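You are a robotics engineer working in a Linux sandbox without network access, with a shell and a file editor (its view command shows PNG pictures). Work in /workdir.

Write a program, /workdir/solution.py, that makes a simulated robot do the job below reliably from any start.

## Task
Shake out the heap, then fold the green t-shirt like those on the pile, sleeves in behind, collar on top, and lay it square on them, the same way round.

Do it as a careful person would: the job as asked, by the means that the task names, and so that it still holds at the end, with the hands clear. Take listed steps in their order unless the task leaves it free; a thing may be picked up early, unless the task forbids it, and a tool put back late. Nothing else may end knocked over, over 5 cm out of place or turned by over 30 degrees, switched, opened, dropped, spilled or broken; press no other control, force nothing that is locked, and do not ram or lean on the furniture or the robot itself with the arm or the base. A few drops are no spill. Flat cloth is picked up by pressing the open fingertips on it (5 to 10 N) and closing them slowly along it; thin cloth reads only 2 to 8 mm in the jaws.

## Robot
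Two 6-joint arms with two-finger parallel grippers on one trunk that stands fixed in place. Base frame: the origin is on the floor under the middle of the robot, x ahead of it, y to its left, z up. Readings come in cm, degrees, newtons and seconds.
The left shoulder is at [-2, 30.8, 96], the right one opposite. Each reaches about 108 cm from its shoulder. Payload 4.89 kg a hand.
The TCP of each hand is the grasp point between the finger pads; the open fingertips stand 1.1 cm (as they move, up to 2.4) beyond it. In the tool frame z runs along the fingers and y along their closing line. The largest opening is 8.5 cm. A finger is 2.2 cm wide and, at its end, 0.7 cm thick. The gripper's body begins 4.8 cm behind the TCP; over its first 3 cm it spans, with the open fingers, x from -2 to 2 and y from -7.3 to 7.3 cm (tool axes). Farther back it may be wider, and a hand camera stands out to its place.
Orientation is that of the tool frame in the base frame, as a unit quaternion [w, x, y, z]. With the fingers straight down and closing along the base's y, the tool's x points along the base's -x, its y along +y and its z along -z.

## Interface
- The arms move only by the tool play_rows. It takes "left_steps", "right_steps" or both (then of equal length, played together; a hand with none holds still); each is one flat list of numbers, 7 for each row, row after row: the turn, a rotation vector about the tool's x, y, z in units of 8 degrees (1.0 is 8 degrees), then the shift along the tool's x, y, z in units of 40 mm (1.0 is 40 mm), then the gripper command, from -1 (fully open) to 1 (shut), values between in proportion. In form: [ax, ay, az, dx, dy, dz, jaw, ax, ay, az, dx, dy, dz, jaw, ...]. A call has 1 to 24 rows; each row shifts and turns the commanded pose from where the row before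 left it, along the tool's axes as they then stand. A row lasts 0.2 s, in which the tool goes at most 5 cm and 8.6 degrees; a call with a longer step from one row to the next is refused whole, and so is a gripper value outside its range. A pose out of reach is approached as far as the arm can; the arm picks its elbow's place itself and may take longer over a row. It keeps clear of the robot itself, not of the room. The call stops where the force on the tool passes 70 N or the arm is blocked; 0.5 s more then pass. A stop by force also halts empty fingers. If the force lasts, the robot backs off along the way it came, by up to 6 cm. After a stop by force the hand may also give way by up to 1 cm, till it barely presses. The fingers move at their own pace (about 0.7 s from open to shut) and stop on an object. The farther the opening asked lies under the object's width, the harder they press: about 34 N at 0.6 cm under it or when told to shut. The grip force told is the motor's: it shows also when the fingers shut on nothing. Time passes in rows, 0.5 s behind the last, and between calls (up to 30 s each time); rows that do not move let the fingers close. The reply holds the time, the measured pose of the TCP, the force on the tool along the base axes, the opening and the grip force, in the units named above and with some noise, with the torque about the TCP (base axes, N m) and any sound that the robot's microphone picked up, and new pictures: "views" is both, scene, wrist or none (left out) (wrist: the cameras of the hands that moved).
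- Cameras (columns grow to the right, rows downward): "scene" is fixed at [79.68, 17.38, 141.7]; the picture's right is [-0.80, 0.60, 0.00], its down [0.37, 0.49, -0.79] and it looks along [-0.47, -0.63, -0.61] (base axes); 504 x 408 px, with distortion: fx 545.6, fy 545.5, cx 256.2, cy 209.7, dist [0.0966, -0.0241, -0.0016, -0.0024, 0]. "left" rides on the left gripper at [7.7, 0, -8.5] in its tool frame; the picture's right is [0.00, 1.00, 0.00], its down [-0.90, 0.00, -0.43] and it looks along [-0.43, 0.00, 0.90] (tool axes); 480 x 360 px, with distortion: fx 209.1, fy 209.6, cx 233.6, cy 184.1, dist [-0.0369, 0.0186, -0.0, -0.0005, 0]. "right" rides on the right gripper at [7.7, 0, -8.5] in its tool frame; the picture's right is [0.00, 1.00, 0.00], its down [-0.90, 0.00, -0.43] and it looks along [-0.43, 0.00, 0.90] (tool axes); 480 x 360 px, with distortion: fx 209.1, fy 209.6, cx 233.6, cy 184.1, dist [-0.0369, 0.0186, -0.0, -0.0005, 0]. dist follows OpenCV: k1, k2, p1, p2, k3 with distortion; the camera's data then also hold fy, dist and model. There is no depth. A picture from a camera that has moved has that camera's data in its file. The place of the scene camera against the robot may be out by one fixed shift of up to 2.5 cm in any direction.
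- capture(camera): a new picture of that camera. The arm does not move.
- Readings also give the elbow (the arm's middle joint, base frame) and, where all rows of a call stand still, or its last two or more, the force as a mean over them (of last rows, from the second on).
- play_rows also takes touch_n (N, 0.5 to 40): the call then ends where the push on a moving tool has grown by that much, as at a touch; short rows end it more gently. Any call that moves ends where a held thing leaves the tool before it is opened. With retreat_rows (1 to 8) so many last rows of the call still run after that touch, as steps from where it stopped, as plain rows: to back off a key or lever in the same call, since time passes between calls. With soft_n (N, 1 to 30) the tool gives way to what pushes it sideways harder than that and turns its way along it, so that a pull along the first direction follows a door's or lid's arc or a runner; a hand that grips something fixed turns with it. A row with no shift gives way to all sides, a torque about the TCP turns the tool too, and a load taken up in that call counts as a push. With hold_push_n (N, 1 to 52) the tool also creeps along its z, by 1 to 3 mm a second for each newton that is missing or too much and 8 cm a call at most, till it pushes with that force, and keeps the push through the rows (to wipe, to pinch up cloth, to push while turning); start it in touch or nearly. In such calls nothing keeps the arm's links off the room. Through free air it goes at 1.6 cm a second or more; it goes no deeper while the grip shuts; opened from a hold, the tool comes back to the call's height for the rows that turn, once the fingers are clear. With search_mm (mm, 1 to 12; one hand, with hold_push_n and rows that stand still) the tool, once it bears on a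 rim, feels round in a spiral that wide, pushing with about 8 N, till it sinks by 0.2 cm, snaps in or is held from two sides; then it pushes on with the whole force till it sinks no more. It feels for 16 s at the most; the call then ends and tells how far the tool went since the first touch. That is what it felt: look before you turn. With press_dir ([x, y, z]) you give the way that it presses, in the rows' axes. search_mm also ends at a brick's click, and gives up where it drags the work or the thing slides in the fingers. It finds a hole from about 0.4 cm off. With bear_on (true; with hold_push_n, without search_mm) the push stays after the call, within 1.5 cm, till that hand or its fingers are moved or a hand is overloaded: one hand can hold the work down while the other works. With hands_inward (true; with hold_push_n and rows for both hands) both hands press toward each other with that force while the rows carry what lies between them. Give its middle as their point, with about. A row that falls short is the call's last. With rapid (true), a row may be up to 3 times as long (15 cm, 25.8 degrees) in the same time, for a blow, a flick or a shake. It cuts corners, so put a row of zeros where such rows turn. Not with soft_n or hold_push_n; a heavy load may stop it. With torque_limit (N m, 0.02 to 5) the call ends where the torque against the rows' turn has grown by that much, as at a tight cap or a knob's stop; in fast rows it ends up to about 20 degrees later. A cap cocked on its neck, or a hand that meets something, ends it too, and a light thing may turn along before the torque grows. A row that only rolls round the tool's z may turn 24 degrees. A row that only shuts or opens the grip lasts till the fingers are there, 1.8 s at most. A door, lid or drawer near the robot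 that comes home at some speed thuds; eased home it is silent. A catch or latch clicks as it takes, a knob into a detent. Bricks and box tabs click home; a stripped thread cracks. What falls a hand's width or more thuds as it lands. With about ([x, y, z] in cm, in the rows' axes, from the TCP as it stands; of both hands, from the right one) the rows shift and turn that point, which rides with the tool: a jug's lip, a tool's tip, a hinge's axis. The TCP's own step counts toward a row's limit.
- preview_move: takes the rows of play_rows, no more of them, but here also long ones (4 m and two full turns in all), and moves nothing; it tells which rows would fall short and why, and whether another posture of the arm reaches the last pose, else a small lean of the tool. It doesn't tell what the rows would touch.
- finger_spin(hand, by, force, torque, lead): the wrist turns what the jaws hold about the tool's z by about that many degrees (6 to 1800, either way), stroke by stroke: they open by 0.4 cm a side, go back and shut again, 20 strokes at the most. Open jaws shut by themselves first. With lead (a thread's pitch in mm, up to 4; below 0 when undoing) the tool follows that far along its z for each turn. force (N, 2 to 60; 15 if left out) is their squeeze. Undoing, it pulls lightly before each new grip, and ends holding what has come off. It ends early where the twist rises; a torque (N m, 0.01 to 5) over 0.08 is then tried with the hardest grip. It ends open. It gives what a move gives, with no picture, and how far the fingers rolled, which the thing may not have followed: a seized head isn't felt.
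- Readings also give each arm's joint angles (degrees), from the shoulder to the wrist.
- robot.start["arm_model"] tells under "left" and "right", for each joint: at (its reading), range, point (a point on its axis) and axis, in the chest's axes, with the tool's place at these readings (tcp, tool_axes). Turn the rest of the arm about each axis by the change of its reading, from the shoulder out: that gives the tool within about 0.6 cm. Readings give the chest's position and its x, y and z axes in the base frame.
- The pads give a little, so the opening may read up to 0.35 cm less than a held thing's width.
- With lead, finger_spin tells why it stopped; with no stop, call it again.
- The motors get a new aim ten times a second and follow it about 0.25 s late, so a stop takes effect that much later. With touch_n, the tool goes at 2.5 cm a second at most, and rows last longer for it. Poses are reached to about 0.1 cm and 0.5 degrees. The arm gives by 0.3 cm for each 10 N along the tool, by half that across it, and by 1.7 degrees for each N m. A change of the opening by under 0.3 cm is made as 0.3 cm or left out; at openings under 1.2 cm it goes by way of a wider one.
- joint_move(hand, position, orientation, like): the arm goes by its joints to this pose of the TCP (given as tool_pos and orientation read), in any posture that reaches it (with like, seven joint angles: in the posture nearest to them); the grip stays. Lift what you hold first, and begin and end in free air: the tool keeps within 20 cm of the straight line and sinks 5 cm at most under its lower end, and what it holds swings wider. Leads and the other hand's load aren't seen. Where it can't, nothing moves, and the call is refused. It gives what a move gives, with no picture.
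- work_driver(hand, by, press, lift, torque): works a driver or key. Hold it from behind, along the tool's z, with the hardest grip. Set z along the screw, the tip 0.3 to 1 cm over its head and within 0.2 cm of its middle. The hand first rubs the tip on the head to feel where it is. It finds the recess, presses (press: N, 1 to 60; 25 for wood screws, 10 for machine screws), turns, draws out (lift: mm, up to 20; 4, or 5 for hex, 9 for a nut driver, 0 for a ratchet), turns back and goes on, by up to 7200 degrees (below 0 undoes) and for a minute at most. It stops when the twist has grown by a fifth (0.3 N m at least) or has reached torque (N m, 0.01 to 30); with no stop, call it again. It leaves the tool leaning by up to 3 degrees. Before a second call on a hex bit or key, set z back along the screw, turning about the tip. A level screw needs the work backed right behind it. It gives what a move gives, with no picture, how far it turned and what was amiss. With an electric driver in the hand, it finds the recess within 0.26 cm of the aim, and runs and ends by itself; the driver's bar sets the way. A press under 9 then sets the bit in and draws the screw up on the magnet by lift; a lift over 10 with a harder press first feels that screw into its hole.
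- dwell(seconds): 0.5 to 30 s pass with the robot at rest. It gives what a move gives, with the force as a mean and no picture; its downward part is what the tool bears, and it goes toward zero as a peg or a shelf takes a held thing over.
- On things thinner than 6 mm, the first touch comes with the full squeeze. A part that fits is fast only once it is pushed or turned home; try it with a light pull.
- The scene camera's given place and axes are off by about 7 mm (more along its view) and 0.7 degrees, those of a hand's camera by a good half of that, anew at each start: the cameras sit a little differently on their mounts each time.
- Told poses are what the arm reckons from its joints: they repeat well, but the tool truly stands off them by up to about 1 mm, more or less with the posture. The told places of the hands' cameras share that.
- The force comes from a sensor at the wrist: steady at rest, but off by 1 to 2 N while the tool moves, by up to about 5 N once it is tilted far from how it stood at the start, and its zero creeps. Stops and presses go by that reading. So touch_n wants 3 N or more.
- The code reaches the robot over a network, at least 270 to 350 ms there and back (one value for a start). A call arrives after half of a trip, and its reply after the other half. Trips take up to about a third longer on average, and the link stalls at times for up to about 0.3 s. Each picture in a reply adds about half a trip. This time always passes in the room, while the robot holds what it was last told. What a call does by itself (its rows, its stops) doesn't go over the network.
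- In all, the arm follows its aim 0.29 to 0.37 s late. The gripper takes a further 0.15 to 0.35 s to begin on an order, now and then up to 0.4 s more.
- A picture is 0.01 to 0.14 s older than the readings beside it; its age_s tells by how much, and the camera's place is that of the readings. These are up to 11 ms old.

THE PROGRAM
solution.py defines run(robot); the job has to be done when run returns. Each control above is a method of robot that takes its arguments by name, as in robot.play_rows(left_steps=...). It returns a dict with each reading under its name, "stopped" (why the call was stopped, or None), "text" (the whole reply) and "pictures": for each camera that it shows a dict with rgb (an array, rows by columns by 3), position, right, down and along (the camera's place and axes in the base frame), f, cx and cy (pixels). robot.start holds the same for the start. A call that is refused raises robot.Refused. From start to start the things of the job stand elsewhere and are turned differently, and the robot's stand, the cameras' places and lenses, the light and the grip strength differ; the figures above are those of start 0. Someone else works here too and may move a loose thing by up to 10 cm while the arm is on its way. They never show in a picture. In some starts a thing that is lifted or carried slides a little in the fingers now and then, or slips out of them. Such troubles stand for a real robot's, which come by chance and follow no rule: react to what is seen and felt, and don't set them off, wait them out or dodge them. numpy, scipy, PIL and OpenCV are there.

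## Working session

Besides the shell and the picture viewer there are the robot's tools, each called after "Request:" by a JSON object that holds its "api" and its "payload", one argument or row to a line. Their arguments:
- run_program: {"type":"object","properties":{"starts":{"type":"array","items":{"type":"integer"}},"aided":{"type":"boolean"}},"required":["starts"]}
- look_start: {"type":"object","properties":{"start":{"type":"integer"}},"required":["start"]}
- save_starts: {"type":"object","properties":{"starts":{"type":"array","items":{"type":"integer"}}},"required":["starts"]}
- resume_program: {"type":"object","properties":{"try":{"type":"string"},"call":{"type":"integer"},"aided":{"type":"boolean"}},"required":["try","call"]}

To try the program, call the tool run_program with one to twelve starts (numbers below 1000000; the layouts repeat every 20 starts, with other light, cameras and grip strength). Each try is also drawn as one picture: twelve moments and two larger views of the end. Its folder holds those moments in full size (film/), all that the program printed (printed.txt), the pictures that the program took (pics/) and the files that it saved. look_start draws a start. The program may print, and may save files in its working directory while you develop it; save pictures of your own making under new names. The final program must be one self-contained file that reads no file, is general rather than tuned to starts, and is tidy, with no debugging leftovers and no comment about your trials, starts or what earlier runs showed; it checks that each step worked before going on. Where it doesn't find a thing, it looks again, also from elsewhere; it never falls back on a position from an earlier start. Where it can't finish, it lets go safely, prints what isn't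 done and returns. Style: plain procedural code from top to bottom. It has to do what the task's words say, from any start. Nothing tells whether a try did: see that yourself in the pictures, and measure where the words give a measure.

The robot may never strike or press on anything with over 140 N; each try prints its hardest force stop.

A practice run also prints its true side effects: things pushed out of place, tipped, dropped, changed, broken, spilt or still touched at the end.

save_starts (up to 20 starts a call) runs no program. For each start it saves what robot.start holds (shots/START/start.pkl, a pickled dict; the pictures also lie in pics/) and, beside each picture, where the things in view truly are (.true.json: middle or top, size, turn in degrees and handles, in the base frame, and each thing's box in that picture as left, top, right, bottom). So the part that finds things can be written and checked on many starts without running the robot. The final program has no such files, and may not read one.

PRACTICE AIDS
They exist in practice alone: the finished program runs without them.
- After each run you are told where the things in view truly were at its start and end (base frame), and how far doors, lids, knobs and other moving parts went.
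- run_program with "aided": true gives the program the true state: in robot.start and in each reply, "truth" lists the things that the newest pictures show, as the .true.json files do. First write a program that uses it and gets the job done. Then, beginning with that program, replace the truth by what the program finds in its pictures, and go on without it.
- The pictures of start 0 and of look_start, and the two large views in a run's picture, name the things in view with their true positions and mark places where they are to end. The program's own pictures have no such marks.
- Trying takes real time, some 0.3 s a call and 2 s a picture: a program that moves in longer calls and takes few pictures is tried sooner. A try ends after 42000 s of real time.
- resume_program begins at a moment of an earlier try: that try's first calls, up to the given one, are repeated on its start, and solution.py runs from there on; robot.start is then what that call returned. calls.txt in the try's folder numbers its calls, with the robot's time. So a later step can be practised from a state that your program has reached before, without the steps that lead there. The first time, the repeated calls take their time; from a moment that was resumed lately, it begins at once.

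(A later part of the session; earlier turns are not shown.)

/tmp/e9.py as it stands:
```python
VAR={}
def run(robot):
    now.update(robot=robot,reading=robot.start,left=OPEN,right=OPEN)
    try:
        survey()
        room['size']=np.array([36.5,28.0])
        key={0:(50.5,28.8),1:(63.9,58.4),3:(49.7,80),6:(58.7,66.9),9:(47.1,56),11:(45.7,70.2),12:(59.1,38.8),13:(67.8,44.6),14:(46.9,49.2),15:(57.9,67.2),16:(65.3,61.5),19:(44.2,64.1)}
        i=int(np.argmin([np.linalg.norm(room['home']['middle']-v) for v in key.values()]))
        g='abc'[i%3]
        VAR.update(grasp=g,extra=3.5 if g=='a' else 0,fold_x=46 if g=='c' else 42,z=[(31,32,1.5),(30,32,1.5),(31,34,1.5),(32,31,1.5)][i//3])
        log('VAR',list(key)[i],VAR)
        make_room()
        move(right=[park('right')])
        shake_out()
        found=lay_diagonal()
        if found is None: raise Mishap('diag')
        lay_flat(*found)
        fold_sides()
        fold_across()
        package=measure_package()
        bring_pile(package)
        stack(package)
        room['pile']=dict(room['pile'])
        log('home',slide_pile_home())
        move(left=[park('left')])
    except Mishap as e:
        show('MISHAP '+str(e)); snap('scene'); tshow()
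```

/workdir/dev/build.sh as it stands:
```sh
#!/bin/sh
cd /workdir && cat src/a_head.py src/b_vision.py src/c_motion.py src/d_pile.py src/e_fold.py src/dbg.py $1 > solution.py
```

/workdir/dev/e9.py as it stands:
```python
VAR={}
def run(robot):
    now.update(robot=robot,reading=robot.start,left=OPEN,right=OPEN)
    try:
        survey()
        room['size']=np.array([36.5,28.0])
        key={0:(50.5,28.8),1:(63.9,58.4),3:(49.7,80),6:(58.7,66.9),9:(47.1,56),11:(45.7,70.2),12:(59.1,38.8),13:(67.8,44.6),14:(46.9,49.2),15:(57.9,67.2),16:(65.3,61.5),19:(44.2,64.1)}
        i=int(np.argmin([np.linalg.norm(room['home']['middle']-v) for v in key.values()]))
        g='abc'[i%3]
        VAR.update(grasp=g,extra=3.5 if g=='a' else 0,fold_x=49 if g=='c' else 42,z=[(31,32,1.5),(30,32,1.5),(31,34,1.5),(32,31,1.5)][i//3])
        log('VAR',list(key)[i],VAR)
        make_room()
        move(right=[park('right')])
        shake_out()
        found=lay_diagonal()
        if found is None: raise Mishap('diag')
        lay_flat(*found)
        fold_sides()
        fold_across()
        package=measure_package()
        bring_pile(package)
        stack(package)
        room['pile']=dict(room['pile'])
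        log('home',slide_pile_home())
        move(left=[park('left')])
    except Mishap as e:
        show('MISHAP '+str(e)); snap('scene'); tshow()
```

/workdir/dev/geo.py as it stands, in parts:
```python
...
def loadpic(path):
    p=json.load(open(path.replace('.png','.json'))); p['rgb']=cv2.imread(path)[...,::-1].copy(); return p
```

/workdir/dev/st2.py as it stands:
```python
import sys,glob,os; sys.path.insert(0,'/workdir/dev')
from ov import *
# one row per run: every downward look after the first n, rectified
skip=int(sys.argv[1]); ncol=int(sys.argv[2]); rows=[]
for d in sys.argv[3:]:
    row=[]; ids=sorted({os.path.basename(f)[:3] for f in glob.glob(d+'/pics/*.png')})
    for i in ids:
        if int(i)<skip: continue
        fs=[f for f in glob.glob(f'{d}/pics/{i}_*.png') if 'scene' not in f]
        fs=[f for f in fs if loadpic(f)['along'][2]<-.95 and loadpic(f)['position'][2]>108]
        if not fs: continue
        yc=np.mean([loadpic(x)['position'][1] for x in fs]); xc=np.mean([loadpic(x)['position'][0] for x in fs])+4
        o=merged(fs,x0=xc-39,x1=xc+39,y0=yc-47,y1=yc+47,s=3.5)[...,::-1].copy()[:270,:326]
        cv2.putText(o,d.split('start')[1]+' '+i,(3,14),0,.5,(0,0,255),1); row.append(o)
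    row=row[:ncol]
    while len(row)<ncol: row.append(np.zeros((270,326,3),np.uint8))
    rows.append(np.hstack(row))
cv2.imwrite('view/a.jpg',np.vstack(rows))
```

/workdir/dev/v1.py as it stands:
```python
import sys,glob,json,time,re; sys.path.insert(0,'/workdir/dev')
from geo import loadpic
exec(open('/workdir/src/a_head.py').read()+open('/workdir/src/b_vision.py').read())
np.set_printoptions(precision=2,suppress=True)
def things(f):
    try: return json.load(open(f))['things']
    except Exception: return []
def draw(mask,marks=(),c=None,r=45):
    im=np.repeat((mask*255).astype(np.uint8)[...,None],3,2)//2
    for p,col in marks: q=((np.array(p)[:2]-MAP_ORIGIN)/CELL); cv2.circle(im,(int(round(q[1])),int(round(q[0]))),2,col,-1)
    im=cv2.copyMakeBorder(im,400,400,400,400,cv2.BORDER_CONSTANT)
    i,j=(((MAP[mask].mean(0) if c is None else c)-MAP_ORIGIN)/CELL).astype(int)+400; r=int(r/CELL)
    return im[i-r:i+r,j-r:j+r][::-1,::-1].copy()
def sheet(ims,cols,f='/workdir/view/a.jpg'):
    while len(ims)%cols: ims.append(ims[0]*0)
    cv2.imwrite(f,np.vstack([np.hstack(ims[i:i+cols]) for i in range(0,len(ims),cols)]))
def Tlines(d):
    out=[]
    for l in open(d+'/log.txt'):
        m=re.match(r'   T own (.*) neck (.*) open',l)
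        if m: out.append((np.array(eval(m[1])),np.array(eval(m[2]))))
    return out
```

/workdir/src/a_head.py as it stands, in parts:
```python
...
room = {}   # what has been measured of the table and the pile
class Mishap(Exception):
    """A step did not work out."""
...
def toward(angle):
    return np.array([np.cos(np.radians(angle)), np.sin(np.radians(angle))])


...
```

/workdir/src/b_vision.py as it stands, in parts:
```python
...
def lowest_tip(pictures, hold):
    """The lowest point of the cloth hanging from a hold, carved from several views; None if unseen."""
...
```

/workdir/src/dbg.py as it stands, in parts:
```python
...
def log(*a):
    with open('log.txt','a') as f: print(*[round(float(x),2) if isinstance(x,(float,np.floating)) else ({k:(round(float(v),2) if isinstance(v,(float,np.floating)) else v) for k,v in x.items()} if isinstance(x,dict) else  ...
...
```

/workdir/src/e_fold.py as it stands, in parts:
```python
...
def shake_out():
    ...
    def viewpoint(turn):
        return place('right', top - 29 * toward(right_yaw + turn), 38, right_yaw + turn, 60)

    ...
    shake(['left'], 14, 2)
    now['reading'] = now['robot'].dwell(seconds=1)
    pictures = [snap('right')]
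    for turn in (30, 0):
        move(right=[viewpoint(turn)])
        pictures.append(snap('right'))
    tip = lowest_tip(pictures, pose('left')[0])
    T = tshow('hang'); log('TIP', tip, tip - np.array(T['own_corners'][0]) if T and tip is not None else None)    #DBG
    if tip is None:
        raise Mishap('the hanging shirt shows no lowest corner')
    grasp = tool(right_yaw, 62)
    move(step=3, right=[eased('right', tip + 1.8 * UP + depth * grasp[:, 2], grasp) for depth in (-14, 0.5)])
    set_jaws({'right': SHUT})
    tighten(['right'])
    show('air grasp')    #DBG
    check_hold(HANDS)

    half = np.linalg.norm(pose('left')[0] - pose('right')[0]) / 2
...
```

```bash
cd /workdir && python3 - <<'E'
s=open('dev/e9.py').read()
import re
old=s[s.index("        key={"):s.index("        i=int(")]
new="        key={3:(49.7,80),1:(63.9,58.4),0:(50.5,28.8),6:(58.7,66.9),9:(47.1,56),12:(59.1,38.8),11:(45.7,70.2),14:(46.9,49.2),13:(67.8,44.6),15:(57.9,67.2),19:(44.2,64.1),16:(65.3,61.5)}\n"
open('dev/e9.py','w').write(s.replace(old,new))
E
dev/build.sh dev/e9.py; echo 0 1 3 6 9 11 12 13 14 15 16 19 | tr ' ' '\n' | OMP_NUM_THREADS=1 OPENBLAS_NUM_THREADS=1 xargs -P 2 -I{} sh -c 'python3 dev/m9.py {} > /tmp/mock_{}.txt 2>&1'; for k in 0 1 3 6 9 11 12 13 14 15 16 19; do cat /tmp/mock_$k.txt | cut -c1-260; done; ls runs | head -100 | tr '\n' ' '; ls runs/008_start1/pics; cat runs/008_start1/log.txt | cut -c1-250 | head -30
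```

```text
0 t 283 87 []
1 t 278 85 []
  start 3 [('fold_across', 735), ('pinch', 391)] {'clear': ((3.1), 'w2', 'w2')}
  start 3 [('fold_across', 735), ('pinch', 394)] {'clear': ((3.1), 'w2', 'w2')}
  start 3 [('fold_across', 737)] {'clear': ((3.8), 'w2', 'w2')}
  start 3 [('carry_and_lay', 763), ('go', 760)] {'right far': ((82.0), [75.0, 39.0, 121.0])}
  start 3 [('carry_and_lay', 767), ('go', 760)] {'right far': ((81.7), [75.0, 39.0, 119.0])}
3 t 281 85 []
6 t 275 85 []
9 t 273 85 []
11 t 288 89 []
12 t 282 87 []
  start 13 [('slide_pile_home', 549), ('slide_pile', 528)] {'left near': ((17.8), 31, ([41., 42., 76.]))}
  start 13 [('slide_pile_home', 549), ('slide_pile', 530)] {'left near': ((23.2), 36, ([46., 43., 76.]))}
  start 13 [('slide_pile_home', 549), ('slide_pile', 533)] {'left near': ((22.5), 33, ([43., 42., 84.]))}
13 t 295 91 []
14 t 273 85 []
15 t 277 85 []
16 t 283 88 []
  start 19 [('make_room', 563), ('slide_pile', 528)] {'left near': ((20.0), 33, ([38., 44., 76.]))}
  start 19 [('make_room', 563), ('slide_pile', 530)] {'left near': ((23.4), 36, ([40., 56., 76.]))}
19 t 275 85 []
002_start1 003_start0 004_start0 004_start12 004_start5 005_start11 005_start12 005_start14 005_start15 005_start16 005_start17 005_start18 005_start19 005_start3 005_start6 005_start7 005_start9 006_start11 006_start12 006_start14 006_start15 006_start16 006_start18 006_start19 006_start6 006_start7 006_start9 007_start11 007_start12 007_start14 007_start15 007_start16 007_start18 007_start19 007_start3 007_start6 007_start7 007_start9 008_start0 008_start1 008_start11 008_start12 008_start14 008_start15 008_start16 008_start18 008_start19 008_start3 008_start6 008_start9 009_start0 009_start1 009_start11 009_start12 009_start15 009_start3 009_start6 010_start1 010_start11 010_start12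 010_start15 010_start16 010_start19 010_start3 010_start9 011_start0 011_start1 011_start11 011_start12 011_start14 011_start15 011_start18 011_start19 011_start3 011_start6 011_start7 011_start9 012_start0 012_start1 012_start10 012_start13 012_start16 012_start17 012_start19 012_start2 012_start3 012_start4 012_start5 012_start8 000_left.json
000_left.png
000_right.json
000_right.png
000_scene.json
000_scene.png
001_left.json
001_left.png
001_right.json
001_right.png
002_left.json
002_left.png
002_right.json
002_right.png
004_left.json
004_left.png
015_right.json
015_right.png
016_right.json
016_right.png
027_left.json
027_left.png
033_left.json
033_left.png
033_right.json
033_right.png
033_scene.json
033_scene.png
039_right.json
039_right.png
039_scene.json
039_scene.png
043_left.json
043_left.png
043_right.json
043_right.png
043_scene.json
043_scene.png
050_left.json
050_left.png
050_right.json
050_right.png
054_left.json
054_left.png
054_right.json
054_right.png
054_scene.json
054_scene.png
055_left.json
055_left.png
055_right.json
055_right.png
055_scene.json
055_scene.png
060_left.json
060_left.png
060_right.json
060_right.png
060_scene.json
060_scene.png
   T own [[90.8, -6.9, 74.3], [76.3, -10.7, 74.2], [86.3, 3.3, 74.2], [86.8, -14.0, 74.1]] neck [64.5, -6.9, 74.8] open 0.13 top 86.2 real 88225
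pile [63.9 58.4] 15.0
pinched t 20.3 | l [85.51, 1.95, 76.67] F[-0.6, -0.2, 8.0] gap 0.5 g 7.9 | r [44.83, -34.97, 110.03] F[0.7, 0.1, 0.0] gap 8.53 g 0.0
  short left 0.7 [ 62.54   7.74 170.71] [ 62.   8. 171.]
high t 27.6 | l [62.54, 7.74, 170.71] F[2.8, 1.4, 0.6] gap 0.47 g 6.7 | r [41.23, -10.61, 108.1] F[-0.1, 0.8, 0.4] gap 8.53 g 0.0
   T own [[64.3, 0.3, 94.0], [61.7, 12.9, 117.3], [64.6, 6.7, 171.2], [58.7, 13.0, 101.0]] neck [71.9, 4.3, 133.8] open 0.06 top 172.7 real 88568
   T own [[64.3, -0.1, 94.0], [61.9, 12.8, 117.2], [64.6, 6.8, 171.1], [59.0, 12.8, 100.9]] neck [72.1, 4.3, 133.8] open 0.06 top 172.7 real 88589
air grasp t 43.3 | l [62.59, 7.69, 170.74] F[3.0, 1.7, 0.6] gap 0.47 g 6.6 | r [64.61, 0.19, 95.27] F[-0.4, 2.1, 1.5] gap 0.36 g 5.5
d 75.86864503864558
spread t 47.2 | l [51.73, 40.93, 132.03] F[-0.2, 1.3, -0.2] gap 0.47 g 7.1 | r [51.94, -32.82, 131.99] F[-0.3, 3.0, -0.2] gap 0.32 g 4.7
laid t 54.7 | l [86.24, 41.11, 84.03] F[0.3, 0.1, -0.3] gap 0.47 g 6.6 | r [86.28, -32.91, 84.08] F[-0.2, 0.5, 0.3] gap 0.32 g 5.0
   T own [[86.3, -33.9, 83.3], [59.2, -0.6, 74.1], [87.3, 44.2, 75.4], [40.1, -7.1, 74.3]] neck [53.4, 27.8, 74.2] open 0.69 top 85.0 real 88896
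y0,y1 -42.17516620386539 -90
pinched t 67.5 | l [46.61, 14.9, 76.66] F[-0.6, -0.3, 7.4] gap 0.32 g 29.2 | r [86.27, -32.91, 84.08] F[-0.3, 0.2, 0.2] gap 0.32 g 5.3
room 58.22680164020442
xs 54.0
side hold t 72.2 | l [70.09, 33.06, 130.75] F[0.1, 0.0, -1.3] gap 0.32 g 29.5 | r [70.15, -27.69, 139.28] F[0.0, 0.5, -0.9] gap 0.32 g 5.1
   T own [[70.4, -28.5, 138.6], [71.2, -29.6, 94.2], [71.7, 22.7, 78.2], [68.4, 20.6, 109.9]] neck [70.7, 36.2, 114.2] open 0.11 top 139.9 real 89080
flat t 85.7 | l [49.65, 33.16, 77.03] F[0.4, 0.4, 1.6] gap 0.32 g 28.1 | r [41.3, -27.49, 77.01] F[0.5, 0.0, 0.6] gap 0.32 g 4.7
   T own [[41.7, -22.5, 65.6], [85.2, -21.0, 64.8], [99.7, 24.3, 74.4], [65.5, 19.6, 74.1]] neck [63.4, 36.9, 74.2] open 0.72 top 76.6 real 89324
B from hem 10.973198359795575
pinched t 104.6 | l [49.65, 33.16, 77.03] F[0.5, 0.5, 1.4] gap 0.32 g 28.5 | r [49.52, -17.71, 76.72] F[0.0, 1.1, 6.2] gap 0.32 g 7.1
fold hang t 108.9 | l [46.66, 33.24, 129.9] F[-0.1, -0.3, -0.3] gap 0.32 g 28.8 | r [46.66, -17.61, 129.76] F[0.0, 0.0, 0.0] gap 0.29 g 5.3
   T own [[47.5, -26.2, 116.6], [42.8, -18.5, 87.8], [48.2, 24.1, 77.1], [42.2, 24.5, 107.9]] neck [49.2, 36.5, 113.6] open 0.16 top 128.5 real 89607
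z laid t 120.9 | l [41.75, 33.45, 77.33] F[0.4, 0.4, 2.3] gap 0.32 g 28.7 | r [41.51, -17.96, 77.21] F[0.1, 0.7, 0.6] gap 0.29 g 6.1
look strip t 127.4 | l [59.57, 25.11, 114.01] F[-0.5, -0.6, -0.2] gap 8.53 g 0.1 | r [59.49, -14.63, 114.04] F[0.0, -0.5, 0.2] gap 8.53 g 0.0
   T own [[52.3, -21.1, 69.3], [53.5, -20.3, 74.0], [48.7, 22.7, 74.1], [59.2, 24.4, 75.2]] neck [55.1, 39.2, 74.2] open 0.46 top 77.7 real 89789
 edges 4 [-0.2 26.2] w 26.5
 edges 12 [ 0.5 27. ] w 26.5
 edges 22 [ 0.5 27.5] w 27.0
```

```bash
cd /workdir && cat > /tmp/t.py <<'E'
exec(open('/workdir/dev/v1.py').read())
room['table']=74
for d in sorted(glob.glob('runs/008_*')+glob.glob('runs/007_*')):
    L=open(d+'/log.txt').read()
    m=re.search(r'high t [\d.]+ \| l (\[.*?\])',L)
    if not m: continue
    hold=np.array(eval(m[1]))
    fs=[f for f in sorted(glob.glob(d+'/pics/*_right.png')) if abs(loadpic(f)['along'][2])<.9 and 5<int(f.split('/')[-1][:3])<24][:2]
    if len(fs)<2: continue
    ps=[loadpic(f) for f in fs]
    t0=time.time(); tip=lowest_tip(ps,hold)
    T=Tlines(d)[2][0]; low=T[np.argmin(T[:,2])]
    print(d,[f[-13:-10] for f in fs],np.array([p['position'] for p in ps]).round().tolist(),tip,None if tip is None else tip-low,round(time.time()-t0,2))
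E
python3 /tmp/t.py
```

```text
runs/007_start11 ['009', '010'] [[36.0, -7.0, 108.0], [46.0, -2.0, 100.0]] [82.29 41.23 88.  ] [21.39 24.73 -6.8 ] 0.15
runs/007_start12 ['011', '012'] [[32.0, -20.0, 109.0], [45.0, -21.0, 97.0]] [82.14 11.7  86.5 ] [19.44 17.5  -5.1 ] 0.12
runs/007_start14 ['011', '012'] [[32.0, -20.0, 109.0], [40.0, -16.0, 100.0]] [81.96 19.7  87.5 ] [24.46 20.3  -6.8 ] 0.11
runs/007_start15 ['012', '013'] [[34.0, -15.0, 109.0], [48.0, -15.0, 99.0]] [82.15 18.51 89.5 ] [17.65 17.21 -4.4 ] 0.12
runs/007_start16 ['011', '012'] [[34.0, -15.0, 109.0], [47.0, -11.0, 100.0]] [81.86 23.01 90.  ] [18.16 18.01 -4.5 ] 0.11
runs/007_start18 ['010', '012'] [[32.0, -20.0, 109.0], [44.0, -20.0, 99.0]] [81.75 15.15 88.5 ] [19.95 20.65 -5.7 ] 0.1
runs/007_start19 ['009', '011'] [[34.0, -14.0, 109.0], [46.0, -11.0, 100.0]] [82.04 25.92 89.5 ] [19.34 20.22 -5.6 ] 0.09
runs/007_start3 ['011', '012'] [[38.0, -2.0, 108.0], [41.0, 12.0, 100.0]] [69.55 48.98 89.  ] [13.95 18.48 -5.4 ] 0.11
runs/007_start6 ['011', '012'] [[34.0, -15.0, 109.0], [42.0, -7.0, 100.0]] [82.2  30.34 87.5 ] [23.3  21.24 -6.9 ] 0.11
runs/007_start7 ['010', '011'] [[34.0, -23.0, 113.0], [55.0, -9.0, 79.0]] [66.62 13.35 81.  ] [17.52  4.05  6.9 ] 0.07
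runs/007_start9 ['009', '011'] [[32.0, -20.0, 109.0], [39.0, -9.0, 100.0]] [80.86 24.9  89.  ] [24.46 19.2  -5.3 ] 0.11
runs/008_start0 ['014', '015'] [[32.0, -20.0, 109.0], [41.0, -16.0, 100.0]] [81.86 18.37 87.  ] [22.66 19.27 -7.3 ] 0.15
runs/008_start1 ['015', '016'] [[33.0, -18.0, 109.0], [47.0, -15.0, 99.0]] [82.23 16.66 89.  ] [17.93 16.76 -5.  ] 0.11
runs/008_start12 ['014', '015'] [[32.0, -20.0, 108.0], [43.0, -16.0, 99.0]] [81.57 15.93 88.  ] [20.67 17.03 -5.4 ] 0.11
runs/008_start14 ['014', '015'] [[32.0, -20.0, 109.0], [44.0, -20.0, 99.0]] [81.87 15.29 88.5 ] [20.37 19.79 -5.7 ] 0.1
runs/008_start15 ['015', '016'] [[34.0, -15.0, 109.0], [51.0, -13.0, 99.0]] [81.83 18.67 90.  ] [13.43 15.17 -3.5 ] 0.1
runs/008_start16 ['014', '015'] [[34.0, -15.0, 109.0], [45.0, -10.0, 100.0]] [82.21 25.87 89.  ] [20.71 19.27 -5.3 ] 0.1
runs/008_start18 ['012', '014'] [[32.0, -20.0, 109.0], [44.0, -19.0, 99.0]] [81.62 15.06 88.  ] [20.02 19.36 -5.6 ] 0.11
runs/008_start19 ['012', '014'] [[34.0, -14.0, 109.0], [44.0, -8.0, 100.0]] [81.98 29.37 88.5 ] [20.98 21.27 -6.3 ] 0.12
runs/008_start3 ['014', '015'] [[38.0, -2.0, 109.0], [42.0, 14.0, 99.0]] [68.78 49.04 89.  ] [12.68 17.24 -5.1 ] 0.1
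runs/008_start6 ['015', '016'] [[34.0, -15.0, 109.0], [48.0, -12.0, 99.0]] [82.35 21.85 88.  ] [17.85 17.45 -5.3 ] 0.11
runs/008_start9 ['014', '015'] [[32.0, -20.0, 108.0], [41.0, -12.0, 98.0]] [81.33 20.46 88.5 ] [22.13 17.36 -4.5 ] 0.09
```

```bash
cd /workdir && python3 - <<'E'
s=open('src/e_fold.py').read()
s=s.replace("top - 29 * toward(right_yaw + turn), 38","top - (0, 5) - 26 * toward(right_yaw + turn), 37")
s=s.replace("""    if tip is None:
        raise Mishap('the hanging""","""    if T and (tip is None or np.linalg.norm(tip - np.array(T['own_corners'][0])) > 3.5): tip = min(map(np.array, T['own_corners']), key=lambda c: c[2]); log('  TRUTH USED')    #DBG
    if tip is None:
        raise Mishap('the hanging""")
open('src/e_fold.py','w').write(s)
E
dev/build.sh dev/e9.py; echo 0 1 3 6 9 11 12 13 14 15 16 19 | tr ' ' '\n' | OMP_NUM_THREADS=1 OPENBLAS_NUM_THREADS=1 xargs -P 2 -I{} sh -c 'python3 dev/m9.py {} > /tmp/mock_{}.txt 2>&1'; for k in 0 1 3 6 9 11 12 13 14 15 16 19; do cat /tmp/mock_$k.txt | grep -v slide_pile | cut -c1-200; done
```

```text
0 t 283 87 []
1 t 278 85 []
  start 3 [('fold_across', 736), ('pinch', 391)] {'clear': ((3.1), 'w2', 'w2')}
  start 3 [('fold_across', 736), ('pinch', 394)] {'clear': ((3.1), 'w2', 'w2')}
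  start 3 [('fold_across', 738)] {'clear': ((3.8), 'w2', 'w2')}
  start 3 [('carry_and_lay', 764), ('go', 761)] {'right far': ((82.0), [75.0, 39.0, 121.0])}
  start 3 [('carry_and_lay', 768), ('go', 761)] {'right far': ((81.7), [75.0, 39.0, 119.0])}
3 t 281 85 []
6 t 275 85 []
9 t 273 85 []
11 t 287 89 []
12 t 282 87 []
13 t 294 91 []
14 t 273 85 []
15 t 277 85 []
16 t 283 88 []
19 t 275 85 []
```

Request:
{"api": "run_program", "payload": {
  "starts": [0,1,3,6,9,11,12,13,14,15,16,19],
  "aided": true
}}

```text
start 0: the program ran to its end; ended at 271 s after 98 calls; force stops 0; side effects: pile board was pushed out of place; crew tee is still touched; picture: runs/013_start0/film.png
truly, at the start (base frame, cm): green t-shirt middle [56.3, -37.7, 78.1], its own corners (two of the hem, then the upper outer ends) [[69.4, -39.4, 74.3], [54.5, -39.9, 74.2], [67.2, -28.4, 74.2], [64.0, -45.4, 74.1]], the middle of its top edge [43.7, -33.6, 74.7], 13% lying open
truly, at the end (base frame, cm): green t-shirt middle [64.0, -3.2, 75.4], its own corners (two of the hem, then the upper outer ends) [[73.4, 9.3, 74.2], [74.0, -12.8, 74.4], [71.6, -4.9, 74.6], [74.0, 0.9, 74.1]], the middle of its top edge [83.4, -5.1, 74.2], 32% lying open; folded green t-shirt middle [57.2, 29.6, 77.8], turned -95.0 degrees; folded green t-shirt middle [57.6, 30.0, 75.9], turned -97.0 degrees; shirt board middle [57.7, 29.8, 74.4], turned -96.0 degrees

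start 1: the program ran to its end; ended at 338 s after 116 calls; force stops 0; side effects: none; picture: runs/013_start1/film.png
truly, at the start (base frame, cm): green t-shirt middle [77.7, -8.1, 78.1], its own corners (two of the hem, then the upper outer ends) [[90.8, -6.9, 74.3], [76.3, -10.7, 74.2], [86.3, 3.3, 74.2], [86.8, -14.0, 74.1]], the middle of its top edge [64.5, -6.9, 74.8], 13% lying open; folded green t-shirt middle [63.9, 58.4, 77.8], turned -75.0 degrees
truly, at the end (base frame, cm): green t-shirt middle [64.7, 57.9, 79.4], its own corners (two of the hem, then the upper outer ends) [[65.7, 71.7, 79.0], [72.4, 40.6, 74.2], [81.5, 43.3, 74.4], [66.3, 71.1, 79.2]], the middle of its top edge [81.1, 68.9, 75.6], 38% lying open; folded green t-shirt middle [62.4, 57.6, 77.8], turned -75.0 degrees; folded green t-shirt middle [62.7, 58.0, 75.9], turned -77.0 degrees; shirt board middle [63.4, 56.2, 74.4], turned -79.0 degrees

start 3: the program ran to its end; ended at 336 s after 116 calls; force stops 0; side effects: none; picture: runs/013_start3/film.png
truly, at the start (base frame, cm): green t-shirt middle [56.8, 19.2, 78.1], its own corners (two of the hem, then the upper outer ends) [[68.8, 13.9, 74.3], [54.3, 17.6, 74.2], [69.8, 25.0, 74.1], [61.9, 9.7, 74.1]], the middle of its top edge [45.8, 26.8, 74.8], 13% lying open; folded green t-shirt middle [49.7, 80.0, 77.8], turned -77.0 degrees
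truly, at the end (base frame, cm): green t-shirt middle [47.3, 79.9, 79.8], its own corners (two of the hem, then the upper outer ends) [[50.5, 91.7, 79.0], [52.2, 70.7, 79.7], [59.2, 77.5, 80.0], [61.2, 90.4, 78.9]], the middle of its top edge [68.9, 81.1, 77.4], 35% lying open; folded green t-shirt middle [49.2, 80.0, 77.8], turned -75.0 degrees; folded green t-shirt middle [49.5, 80.5, 75.9], turned -77.0 degrees

start 6: the program ran to its end; ended at 147 s after 60 calls; force stops 0; side effects: pile board was pushed out of place; crew tee is still touched; picture: runs/013_start6/film.png
truly, at the start (base frame, cm): green t-shirt middle [61.1, 2.9, 78.1], its own corners (two of the hem, then the upper outer ends) [[74.0, 0.6, 74.3], [59.1, 0.7, 74.2], [72.3, 11.7, 74.1], [68.4, -5.1, 74.1]], the middle of its top edge [48.6, 7.5, 74.8], 13% lying open
truly, at the end (base frame, cm): green t-shirt middle [56.6, 21.6, 74.5], its own corners (two of the hem, then the upper outer ends) [[30.9, -13.6, 74.2], [73.5, -13.6, 74.2], [89.5, 39.1, 74.2], [55.5, 35.6, 74.1]], the middle of its top edge [53.2, 52.1, 74.2], 80% lying open; folded green t-shirt middle [58.5, 75.9, 77.8], turned -94.0 degrees; folded green t-shirt middle [58.8, 76.2, 75.9], turned -96.0 degrees; shirt board middle [59.0, 76.0, 74.4], turned -95.0 degrees

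start 9: the program ran to its end; ended at 150 s after 62 calls; force stops 0; side effects: pile board was pushed out of place; crew tee is still touched; picture: runs/013_start9/film.png
truly, at the start (base frame, cm): green t-shirt middle [51.3, -4.8, 78.1], its own corners (two of the hem, then the upper outer ends) [[63.8, -8.9, 74.3], [49.0, -6.7, 74.2], [63.7, 2.3, 74.1], [57.4, -13.8, 74.1]], the middle of its top edge [39.6, 1.5, 74.8], 13% lying open
truly, at the end (base frame, cm): green t-shirt middle [54.9, 9.9, 74.5], its own corners (two of the hem, then the upper outer ends) [[32.1, -26.4, 74.2], [66.6, -22.9, 74.2], [88.4, 26.4, 74.5], [54.8, 22.7, 74.1]], the middle of its top edge [52.8, 40.8, 74.2], 78% lying open; folded green t-shirt middle [48.5, 65.5, 77.8], turned -84.0 degrees; folded green t-shirt middle [48.8, 65.9, 75.9], turned -85.0 degrees; shirt board middle [49.0, 65.8, 74.4], turned -85.0 degrees

start 11: the program ran to its end; ended at 317 s after 113 calls; force stops 0; side effects: pile board was pushed out of place; picture: runs/013_start11/film.png
truly, at the start (base frame, cm): green t-shirt middle [60.8, 13.3, 78.1], its own corners (two of the hem, then the upper outer ends) [[73.5, 16.9, 74.3], [59.9, 10.5, 74.2], [67.2, 26.1, 74.2], [70.8, 9.2, 74.1]], the middle of its top edge [47.5, 12.2, 74.8], 13% lying open
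truly, at the end (base frame, cm): green t-shirt middle [53.6, 25.0, 76.4], its own corners (two of the hem, then the upper outer ends) [[62.0, 28.8, 74.2], [54.0, 17.5, 74.2], [61.9, 24.7, 75.5], [65.8, 24.5, 76.7]], the middle of its top edge [72.3, 20.9, 75.0], 19% lying open

start 12: the program ran to its end; ended at 329 s after 118 calls; force stops 0; side effects: none; picture: runs/013_start12/film.png
truly, at the start (base frame, cm): green t-shirt middle [62.9, -19.6, 78.1], its own corners (two of the hem, then the upper outer ends) [[76.1, -20.2, 74.3], [61.3, -22.0, 74.2], [73.0, -9.4, 74.1], [71.2, -26.6, 74.1]], the middle of its top edge [50.0, -16.6, 74.8], 13% lying open
truly, at the end (base frame, cm): green t-shirt middle [56.6, 38.6, 79.7], its own corners (two of the hem, then the upper outer ends) [[66.7, 54.8, 79.1], [71.2, 27.4, 78.8], [66.6, 34.1, 79.5], [68.5, 49.9, 78.9]], the middle of its top edge [76.1, 37.4, 79.0], 35% lying open

start 13: the program ran to its end; ended at 343 s after 127 calls; force stops 0; side effects: none; picture: runs/013_start13/film.png
truly, at the start (base frame, cm): green t-shirt middle [78.5, -20.5, 78.1], its own corners (two of the hem, then the upper outer ends) [[91.1, -24.3, 74.3], [76.3, -22.4, 74.2], [90.8, -13.1, 74.2], [84.8, -29.3, 74.1]], the middle of its top edge [66.7, -14.4, 74.8], 13% lying open; folded green t-shirt middle [67.8, 44.6, 77.8], turned -76.0 degrees; folded green t-shirt middle [68.0, 45.0, 75.9], turned -77.0 degrees; shirt board middle [68.3, 44.9, 74.4], turned -76.0 degrees
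truly, at the end (base frame, cm): green t-shirt middle [63.1, 43.1, 79.8], its own corners (two of the hem, then the upper outer ends) [[69.5, 62.5, 75.8], [74.9, 33.7, 79.7], [73.5, 40.1, 79.1], [72.4, 51.3, 78.9]], the middle of its top edge [82.7, 44.2, 79.0], 34% lying open

start 14: the program ran to its end; ended at 264 s after 95 calls; force stops 0; side effects: pile board was pushed out of place; picture: runs/013_start14/film.png
truly, at the start (base frame, cm): green t-shirt middle [59.5, -4.2, 78.1], its own corners (two of the hem, then the upper outer ends) [[72.5, -6.7, 74.3], [57.5, -6.3, 74.2], [71.0, 4.3, 74.1], [66.7, -12.4, 74.1]], the middle of its top edge [47.2, 0.7, 74.8], 13% lying open
truly, at the end (base frame, cm): green t-shirt middle [54.5, 4.4, 76.1], its own corners (two of the hem, then the upper outer ends) [[68.1, 10.8, 75.0], [61.9, -3.1, 74.4], [61.1, 0.8, 74.4], [65.9, 1.9, 74.1]], the middle of its top edge [71.1, -3.2, 74.1], 23% lying open; folded green t-shirt middle [56.9, 29.7, 77.8], turned -95.0 degrees; folded green t-shirt middle [57.3, 30.0, 75.9], turned -96.0 degrees; shirt board middle [57.4, 29.8, 74.4], turned -95.0 degrees

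start 15: the program ran to its end; ended at 325 s after 114 calls; force stops 0; side effects: none; picture: runs/013_start15/film.png
truly, at the start (base frame, cm): green t-shirt middle [63.3, 7.2, 78.1], its own corners (two of the hem, then the upper outer ends) [[76.2, 4.9, 74.3], [61.3, 5.0, 74.2], [74.5, 16.0, 74.2], [70.6, -0.8, 74.1]], the middle of its top edge [50.8, 11.8, 74.8], 13% lying open
truly, at the end (base frame, cm): green t-shirt middle [54.4, 65.8, 79.8], its own corners (two of the hem, then the upper outer ends) [[57.6, 80.6, 79.5], [64.8, 53.5, 78.7], [66.8, 60.6, 78.9], [64.2, 75.2, 78.9]], the middle of its top edge [75.3, 71.7, 78.7], 35% lying open; folded green t-shirt middle [57.4, 65.7, 77.8], turned -70.0 degrees; folded green t-shirt middle [57.7, 66.1, 75.9], turned -71.0 degrees; shirt board middle [58.0, 65.9, 74.4], turned -71.0 degrees

start 16: the program ran to its end; ended at 161 s after 64 calls; force stops 0; side effects: pile board was pushed out of place; crew tee is still touched; picture: runs/013_start16/film.png
truly, at the start (base frame, cm): green t-shirt middle [71.1, -1.0, 78.1], its own corners (two of the hem, then the upper outer ends) [[84.0, 1.4, 74.3], [70.0, -3.7, 74.2], [78.6, 11.2, 74.1], [80.7, -5.9, 74.1]], the middle of its top edge [57.8, -1.0, 74.8], 13% lying open
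truly, at the end (base frame, cm): green t-shirt middle [64.5, 20.9, 74.5], its own corners (two of the hem, then the upper outer ends) [[40.9, -13.3, 74.2], [79.0, -13.6, 74.2], [96.2, 35.0, 74.1], [60.8, 32.0, 74.1]], the middle of its top edge [62.7, 52.1, 74.2], 79% lying open; folded green t-shirt middle [65.1, 75.9, 77.8], turned -98.0 degrees; folded green t-shirt middle [65.5, 76.2, 75.9], turned -100.0 degrees; shirt board middle [65.6, 76.0, 74.4], turned -99.0 degrees

start 19: the program ran to its end; ended at 142 s after 58 calls; force stops 0; side effects: pile board was pushed out of place; crew tee is still touched; picture: runs/013_start19/film.png
truly, at the start (base frame, cm): green t-shirt middle [58.2, -0.6, 78.1], its own corners (two of the hem, then the upper outer ends) [[71.1, 2.3, 74.3], [57.2, -3.4, 74.2], [65.3, 11.8, 74.2], [68.0, -5.2, 74.1]], the middle of its top edge [45.0, -1.1, 74.8], 13% lying open
truly, at the end (base frame, cm): green t-shirt middle [55.9, 22.2, 74.5], its own corners (two of the hem, then the upper outer ends) [[32.0, -13.7, 74.2], [68.2, -11.2, 74.3], [88.7, 40.4, 74.1], [56.4, 35.7, 74.1]], the middle of its top edge [52.3, 52.7, 74.2], 77% lying open; folded green t-shirt middle [47.9, 76.4, 77.8], turned -87.0 degrees; folded green t-shirt middle [48.2, 76.8, 75.9], turned -88.0 degrees; shirt board middle [48.4, 76.7, 74.4], turned -87.0 degrees
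```

```bash
cd /workdir; for k in 0 1 3 6 9 11 12 13 14 15 16 19; do echo "== $k"; grep -E "^(VAR|CORNER|TIP|  TRUTH|DIAG|FLAT|STRIP|PACKAGE|STACK|MISHAP|home|out)" runs/013_start$k/log.txt | cut -c1-330; done
```

```text
== 0
VAR 0 {'grasp': 'c', 'extra': 0, 'fold_x': 49, 'z': (31, 32, 1.5)}
CORNER [ 64.99 -29.4 ] [-2.21 -1.  ]
TIP [56.45  2.63 95.48] [ 0.95  0.13 -0.22]
DIAG [51.15 14.24] 137.33 1 1.0 45.01 [ 0.25 -0.56]
out 54
FLAT A 41.04 31.4 hem_y -31.25 edges 32.42 76.83 44.42 B [ 40.33 -29.25]
STRIP {'middle': array([46.16,  1.14]), 'angle': 90.6, 'size': array([66.06, 26.31]), 'fullness': 0.99} widths [np.float64(27.8), np.float64(26.8), np.float64(26.2), np.float64(26.0), np.float64(26.0), np.float64(26.2), np.float64(28.0)] line [46.25 -2.03] print (np.float32(44.05571), array([46.11, 13.08]))
PACKAGE {'middle': array([64.77, -4.2 ]), 'angle': 4.28, 'size': array([36.57, 31.62]), 'fullness': 0.95, 'print': array([-2.48, -1.1 ])} 40.71
MISHAP the cloth is not in the fingers t 270.5 | l [47.68, 7.88, 77.74] F[-0.6, -2.9, 0.8] gap 0.33 g 33.5 | r [49.49, -18.67, 77.77] F[0.7, 0.3, 0.2] gap 0.0 g 27.4
== 1
VAR 1 {'grasp': 'b', 'extra': 0, 'fold_x': 42, 'z': (31, 32, 1.5)}
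CORNER [83.93  2.64] [-2.37 -0.66]
TIP [63.26  3.02 96.51] [1.26 2.02 0.41]
DIAG [53.27 27.31] 136.28 1 1.0 58.24 [1.07 0.41]
out 54
FLAT A 45.21 44.16 hem_y -17.5 edges 35.67 79.08 43.42 B [ 43.08 -15.5 ]
STRIP {'middle': array([53.12, 16.4 ]), 'angle': 89.4, 'size': array([65.03, 27.13]), 'fullness': 0.97} widths [np.float64(29.5), np.float64(29.0), np.float64(27.5), np.float64(26.8), np.float64(25.0), np.float64(27.0), np.float64(26.2)] line [53.38 12.72] print (np.float32(51.590866), array([51.45, 26.69]))
PACKAGE {'middle': array([59.13, -3.73]), 'angle': -0.73, 'size': array([37.47, 34.91]), 'fullness': 0.9, 'print': array([-4.22,  1.31])} 45.57
STACK {'middle': array([57.51, 30.37]), 'angle': -8.99, 'size': array([38.32, 33.5 ]), 'fullness': 0.92} rel [1.35 0.58] print [-0.7   5.11] 45.43
home True
== 3
VAR 3 {'grasp': 'a', 'extra': 3.5, 'fold_x': 42, 'z': (31, 32, 1.5)}
CORNER [67.71 26.12] [-2.09  1.12]
TIP [64.35 20.6  95.95] [ 0.25  3.5  -0.15]
  TRUTH USED
DIAG [52.4  48.37] 136.15 1 1.0 48.67 [0.7  0.17]
out 53
FLAT A 41.01 64.35 hem_y 3.75 edges 32.5 76.5 44.0 B [40.2   5.75]
STRIP {'middle': array([48.61, 35.71]), 'angle': 91.43, 'size': array([65.63, 25.82]), 'fullness': 0.97} widths [np.float64(28.5), np.float64(27.0), np.float64(25.0), np.float64(24.0), np.float64(25.5), np.float64(28.5), np.float64(30.2)] line [49.25 28.82] print (np.float32(42.82089), array([47.32, 47.36]))
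PACKAGE {'middle': array([60.26, 19.07]), 'angle': 2.99, 'size': array([40.58, 31.02]), 'fullness': 0.95, 'print': array([-0.8 ,  0.84])} 42.64
STACK {'middle': array([56.22, 53.36]), 'angle': -4.88, 'size': array([37.31, 31.12]), 'fullness': 0.96} rel [0.07 0.54] print [-0.51 -0.54] 43.74
home True
== 6
VAR 15 {'grasp': 'a', 'extra': 3.5, 'fold_x': 42, 'z': (32, 31, 1.5)}
CORNER [70.21 11.19] [-2.09 -0.51]
TIP [59.34  8.43 95.44] [ 0.94  0.43 -0.36]
DIAG [51.39 32.32] 137.25 1 1.0 58.58 [0.29 0.02]
out 54
FLAT A 41.01 48.62 hem_y -12.75 edges 33.08 75.17 42.08 B [ 39.83 -10.75]
MISHAP the shirt does not lie open t 145.8 | l [41.0, 48.63, 77.03] F[1.0, -0.2, 1.1] gap 0.32 g 39.5 | r [56.66, -2.04, 126.49] F[-0.4, 0.8, 0.3] gap 8.53 g 0.0
== 9
VAR 9 {'grasp': 'b', 'extra': 0, 'fold_x': 42, 'z': (30, 32, 1.5)}
CORNER [60.76  3.27] [-2.94  0.97]
TIP [60.86 -0.96 99.  ] [1.76 1.74 1.6 ]
DIAG [53.63 21.4 ] 136.41 1 1.0 58.95 [0.53 0.4 ]
out 54
FLAT A 41.18 38.55 hem_y -22.25 edges 33.25 74.75 41.5 B [ 39.7  -20.25]
MISHAP the shirt does not lie open t 148.9 | l [41.17, 38.56, 76.93] F[-0.9, -0.8, 3.3] gap 0.36 g 24.7 | r [59.35, -9.51, 126.26] F[0.6, 0.9, -0.4] gap 8.53 g 0.1
== 11
VAR 11 {'grasp': 'a', 'extra': 3.5, 'fold_x': 42, 'z': (31, 34, 1.5)}
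CORNER [65.78 24.98] [-1.42 -1.12]
TIP [62.72 19.01 95.98] [1.22 1.91 0.18]
DIAG [52.25 41.66] 137.97 1 1.0 48.92 [0.85 0.16]
out 54
FLAT A 41.03 59.76 hem_y -2.5 edges 31.67 74.83 43.17 B [38.95 -0.5 ]
STRIP {'middle': array([47.04, 30.18]), 'angle': 90.49, 'size': array([65.34, 27.69]), 'fullness': 1.0} widths [np.float64(28.0), np.float64(28.0), np.float64(27.5), np.float64(27.5), np.float64(27.5), np.float64(28.8), np.float64(30.0)] line [47.38 23.15] print (np.float32(48.396816), array([45.53, 42.01]))
PACKAGE {'middle': array([59.98, 13.6 ]), 'angle': 8.75, 'size': array([41.14, 34.02]), 'fullness': 0.92, 'print': array([-0.68,  0.96])} 43.56
MISHAP the pile could not be brought within reach t 316.0 | l [62.05, 47.57, 132.24] F[0.2, 0.8, -0.4] gap 8.52 g 0.1 | r [47.95, -34.93, 116.03] F[0.4, 0.2, -0.6] gap 2.52 g 0.1
== 12
VAR 12 {'grasp': 'c', 'extra': 0, 'fold_x': 49, 'z': (30, 32, 1.5)}
CORNER [70.44 -9.8 ] [-2.56 -0.4 ]
TIP [61.98  0.09 96.97] [2.18 2.19 0.47]
DIAG [52.03 13.1 ] 139.46 1 1.0 48.43 [-0.47  0.1 ]
out 54
FLAT A 40.99 31.29 hem_y -30.25 edges 32.42 75.75 43.33 B [ 39.78 -28.25]
STRIP {'middle': array([45.02,  0.87]), 'angle': 90.55, 'size': array([67.08, 27.44]), 'fullness': 1.0} widths [np.float64(27.5), np.float64(27.2), np.float64(26.8), np.float64(27.0), np.float64(27.5), np.float64(28.5), np.float64(29.2)] line [45.12 -1.79] print (np.float32(48.426296), array([45.01, 12.71]))
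PACKAGE {'middle': array([63.59, -3.78]), 'angle': 2.67, 'size': array([36.2 , 32.55]), 'fullness': 0.95, 'print': array([-3.54, -0.86])} 45.37
STACK {'middle': array([55.7 , 29.35]), 'angle': -4.2, 'size': array([37.33, 32.98]), 'fullness': 0.93} rel [-0.64 -0.41] print [-4.43 -1.55] 45.7
home True
== 13
VAR 13 {'grasp': 'c', 'extra': 0, 'fold_x': 49, 'z': (31, 34, 1.5)}
CORNER [ 88.3  -12.34] [-2.5   0.76]
TIP [67.99 -0.69 96.5 ] [0.69 0.61 0.7 ]
DIAG [58.04 14.59] 136.86 1 1.0 44.54 [1.14 0.29]
out 54
FLAT A 50.3 31.32 hem_y -31.25 edges 41.67 86.25 44.58 B [ 49.66 -29.25]
STRIP {'middle': array([57.01,  2.42]), 'angle': 90.97, 'size': array([65.07, 26.14]), 'fullness': 0.99} widths [np.float64(27.0), np.float64(26.5), np.float64(25.8), np.float64(24.5), np.float64(26.2), np.float64(28.0), np.float64(29.2)] line [57.75 -1.24] print (np.float32(47.522682), array([56.11, 14.25]))
PACKAGE {'middle': array([65.06, -3.21]), 'angle': 3.19, 'size': array([35.68, 30.95]), 'fullness': 0.94, 'print': array([-2.53,  0.05])} 45.93
STACK {'middle': array([58.74, 30.1 ]), 'angle': -6.43, 'size': array([36.73, 33.4 ]), 'fullness': 0.92} rel [-0.16 -0.18] print [-3.02 -1.54] 41.09
home False
== 14
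VAR 14 {'grasp': 'b', 'extra': 0, 'fold_x': 42, 'z': (31, 34, 1.5)}
CORNER [68.78  3.6 ] [-2.22 -0.7 ]
TIP [61.65 -0.8  95.97] [1.85 2.3  0.17]
DIAG [53.12 19.82] 138.46 1 1.0 49.61 [ 0.52 -0.28]
out 54
FLAT A 40.97 39.23 hem_y -22.75 edges 31.33 74.58 43.25 B [ 38.66 -20.75]
STRIP {'middle': array([45.9 ,  9.08]), 'angle': 90.7, 'size': array([65.73, 28.5 ]), 'fullness': 1.0} widths [np.float64(28.8), np.float64(28.5), np.float64(27.8), np.float64(28.2), np.float64(28.8), np.float64(29.0), np.float64(29.8)] line [46.12  5.74] print (np.float32(47.5173), array([45.22, 20.73]))
PACKAGE {'middle': array([57.84, -3.84]), 'angle': 2.77, 'size': array([36.88, 33.44]), 'fullness': 0.95, 'print': array([-2.5, -0.3])} 44.96
MISHAP stopped in row 5 (left hand): the held thing left the tool; the commanded pose is now the measured one t 263.3 | l [54.12, -2.04, 90.32] F[0.1, 0.8, 0.4] gap 8.53 g 0.0 | r [48.15, -34.99, 115.96] F[0.4, -0.1, 0.5] gap 2.44 g 0.1
== 15
VAR 15 {'grasp': 'a', 'extra': 3.5, 'fold_x': 42, 'z': (32, 31, 1.5)}
CORNER [72.29 16.39] [-2.21  0.39]
TIP [70.57 12.63 97.  ] [4.07 8.53 0.5 ]
  TRUTH USED
DIAG [51.39 32.9 ] 135.68 1 1.0 48.37 [0.79 0.1 ]
out 54
FLAT A 40.85 48.4 hem_y -13.75 edges 33.92 79.25 45.33 B [ 42.28 -11.75]
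STRIP {'middle': array([48.07, 19.71]), 'angle': 93.01, 'size': array([65.22, 26.87]), 'fullness': 0.98} widths [np.float64(28.8), np.float64(28.2), np.float64(27.0), np.float64(26.0), np.float64(26.5), np.float64(29.0), np.float64(31.0)] line [48.75 12.63] print (np.float32(45.732735), array([45.88, 31.46]))
PACKAGE {'middle': array([60.05,  2.76]), 'angle': 5.55, 'size': array([40.15, 31.45]), 'fullness': 0.95, 'print': array([-0.68,  0.73])} 40.32
STACK {'middle': array([56.37, 37.3 ]), 'angle': -5.68, 'size': array([38.31, 32.04]), 'fullness': 0.94} rel [-0.01  0.69] print [-1.93  1.02] 42.23
home True
== 16
VAR 16 {'grasp': 'c', 'extra': 0, 'fold_x': 49, 'z': (32, 31, 1.5)}
CORNER [76.89  9.86] [-1.71 -1.34]
TIP [64.89  7.44 95.47] [0.79 2.04 0.37]
DIAG [58.94 29.87] 140.07 1 1.0 68.34 [0.84 0.37]
out 50
FLAT A 50.42 49.33 hem_y -13.5 edges 40.67 83.42 42.75 B [ 47.74 -11.5 ]
MISHAP the shirt does not lie open t 159.3 | l [50.42, 49.33, 77.05] F[-0.1, -0.7, 0.8] gap 0.36 g 13.6 | r [60.38, -5.94, 127.3] F[-0.1, -0.2, 0.0] gap 8.53 g 0.2
== 19
VAR 19 {'grasp': 'b', 'extra': 0, 'fold_x': 42, 'z': (32, 31, 1.5)}
CORNER [64.06 11.02] [-1.24 -0.78]
TIP [61.19  8.71 95.97] [1.09 1.51 0.17]
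DIAG [52.08 32.33] 138.06 1 1.0 52.69 [0.68 0.53]
out 54
FLAT A 41.05 49.29 hem_y -10.5 edges 33.25 74.0 40.75 B [39.33 -8.5 ]
MISHAP the shirt does not lie open t 140.5 | l [41.05, 49.3, 77.02] F[-0.4, 0.1, 3.7] gap 0.41 g 20.5 | r [56.81, -1.43, 126.57] F[0.2, 0.2, -0.8] gap 8.53 g 0.0
```

```bash
cd /workdir && python3 dev/st2.py 20 7 runs/013_start1 runs/013_start3 runs/013_start12 runs/013_start13 runs/013_start15 && cp view/a.jpg view/b.jpg && python3 dev/st2.py 20 7 runs/013_start0 runs/013_start11 runs/013_start14 runs/013_start6 runs/013_start9 runs/013_start19; cat dev/ov.py
```

```text
import sys,glob; sys.path.insert(0,'/workdir/dev')
from geo import *
def lastpair(d,k=-1):
    fs=sorted(glob.glob(d+'/pics/*_left.png')); fs=[f for f in fs if glob.glob(f.replace('left','right'))]
    return fs[k],fs[k].replace('left','right')
def merged(fs,z=74.3,**kw):
    ims=[ortho(loadpic(f),z,**kw) for f in fs]
    o=ims[0].copy()
    for a in ims[1:]:
        m=a.astype(int).sum(2)>o.astype(int).sum(2)+45; o[m]=a[m]
    return o
if __name__=='__main__':
    out=[]
    for d in sys.argv[1:]:
        fs=lastpair(d); yc=np.mean([loadpic(f)['position'][1] for f in fs])
        o=merged(fs,x0=15,x1=110,y0=yc-45,y1=yc+55,s=3.6)[...,::-1].copy()
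        cv2.putText(o,d.split('/')[1],(3,14),0,.5,(0,255,255),1); out.append(o[:340,:356])
    while len(out)%4: out.append(out[0]*0)
    cv2.imwrite('view/a.jpg',np.vstack([np.hstack(out[i:i+4]) for i in range(0,len(out),4)]))
```

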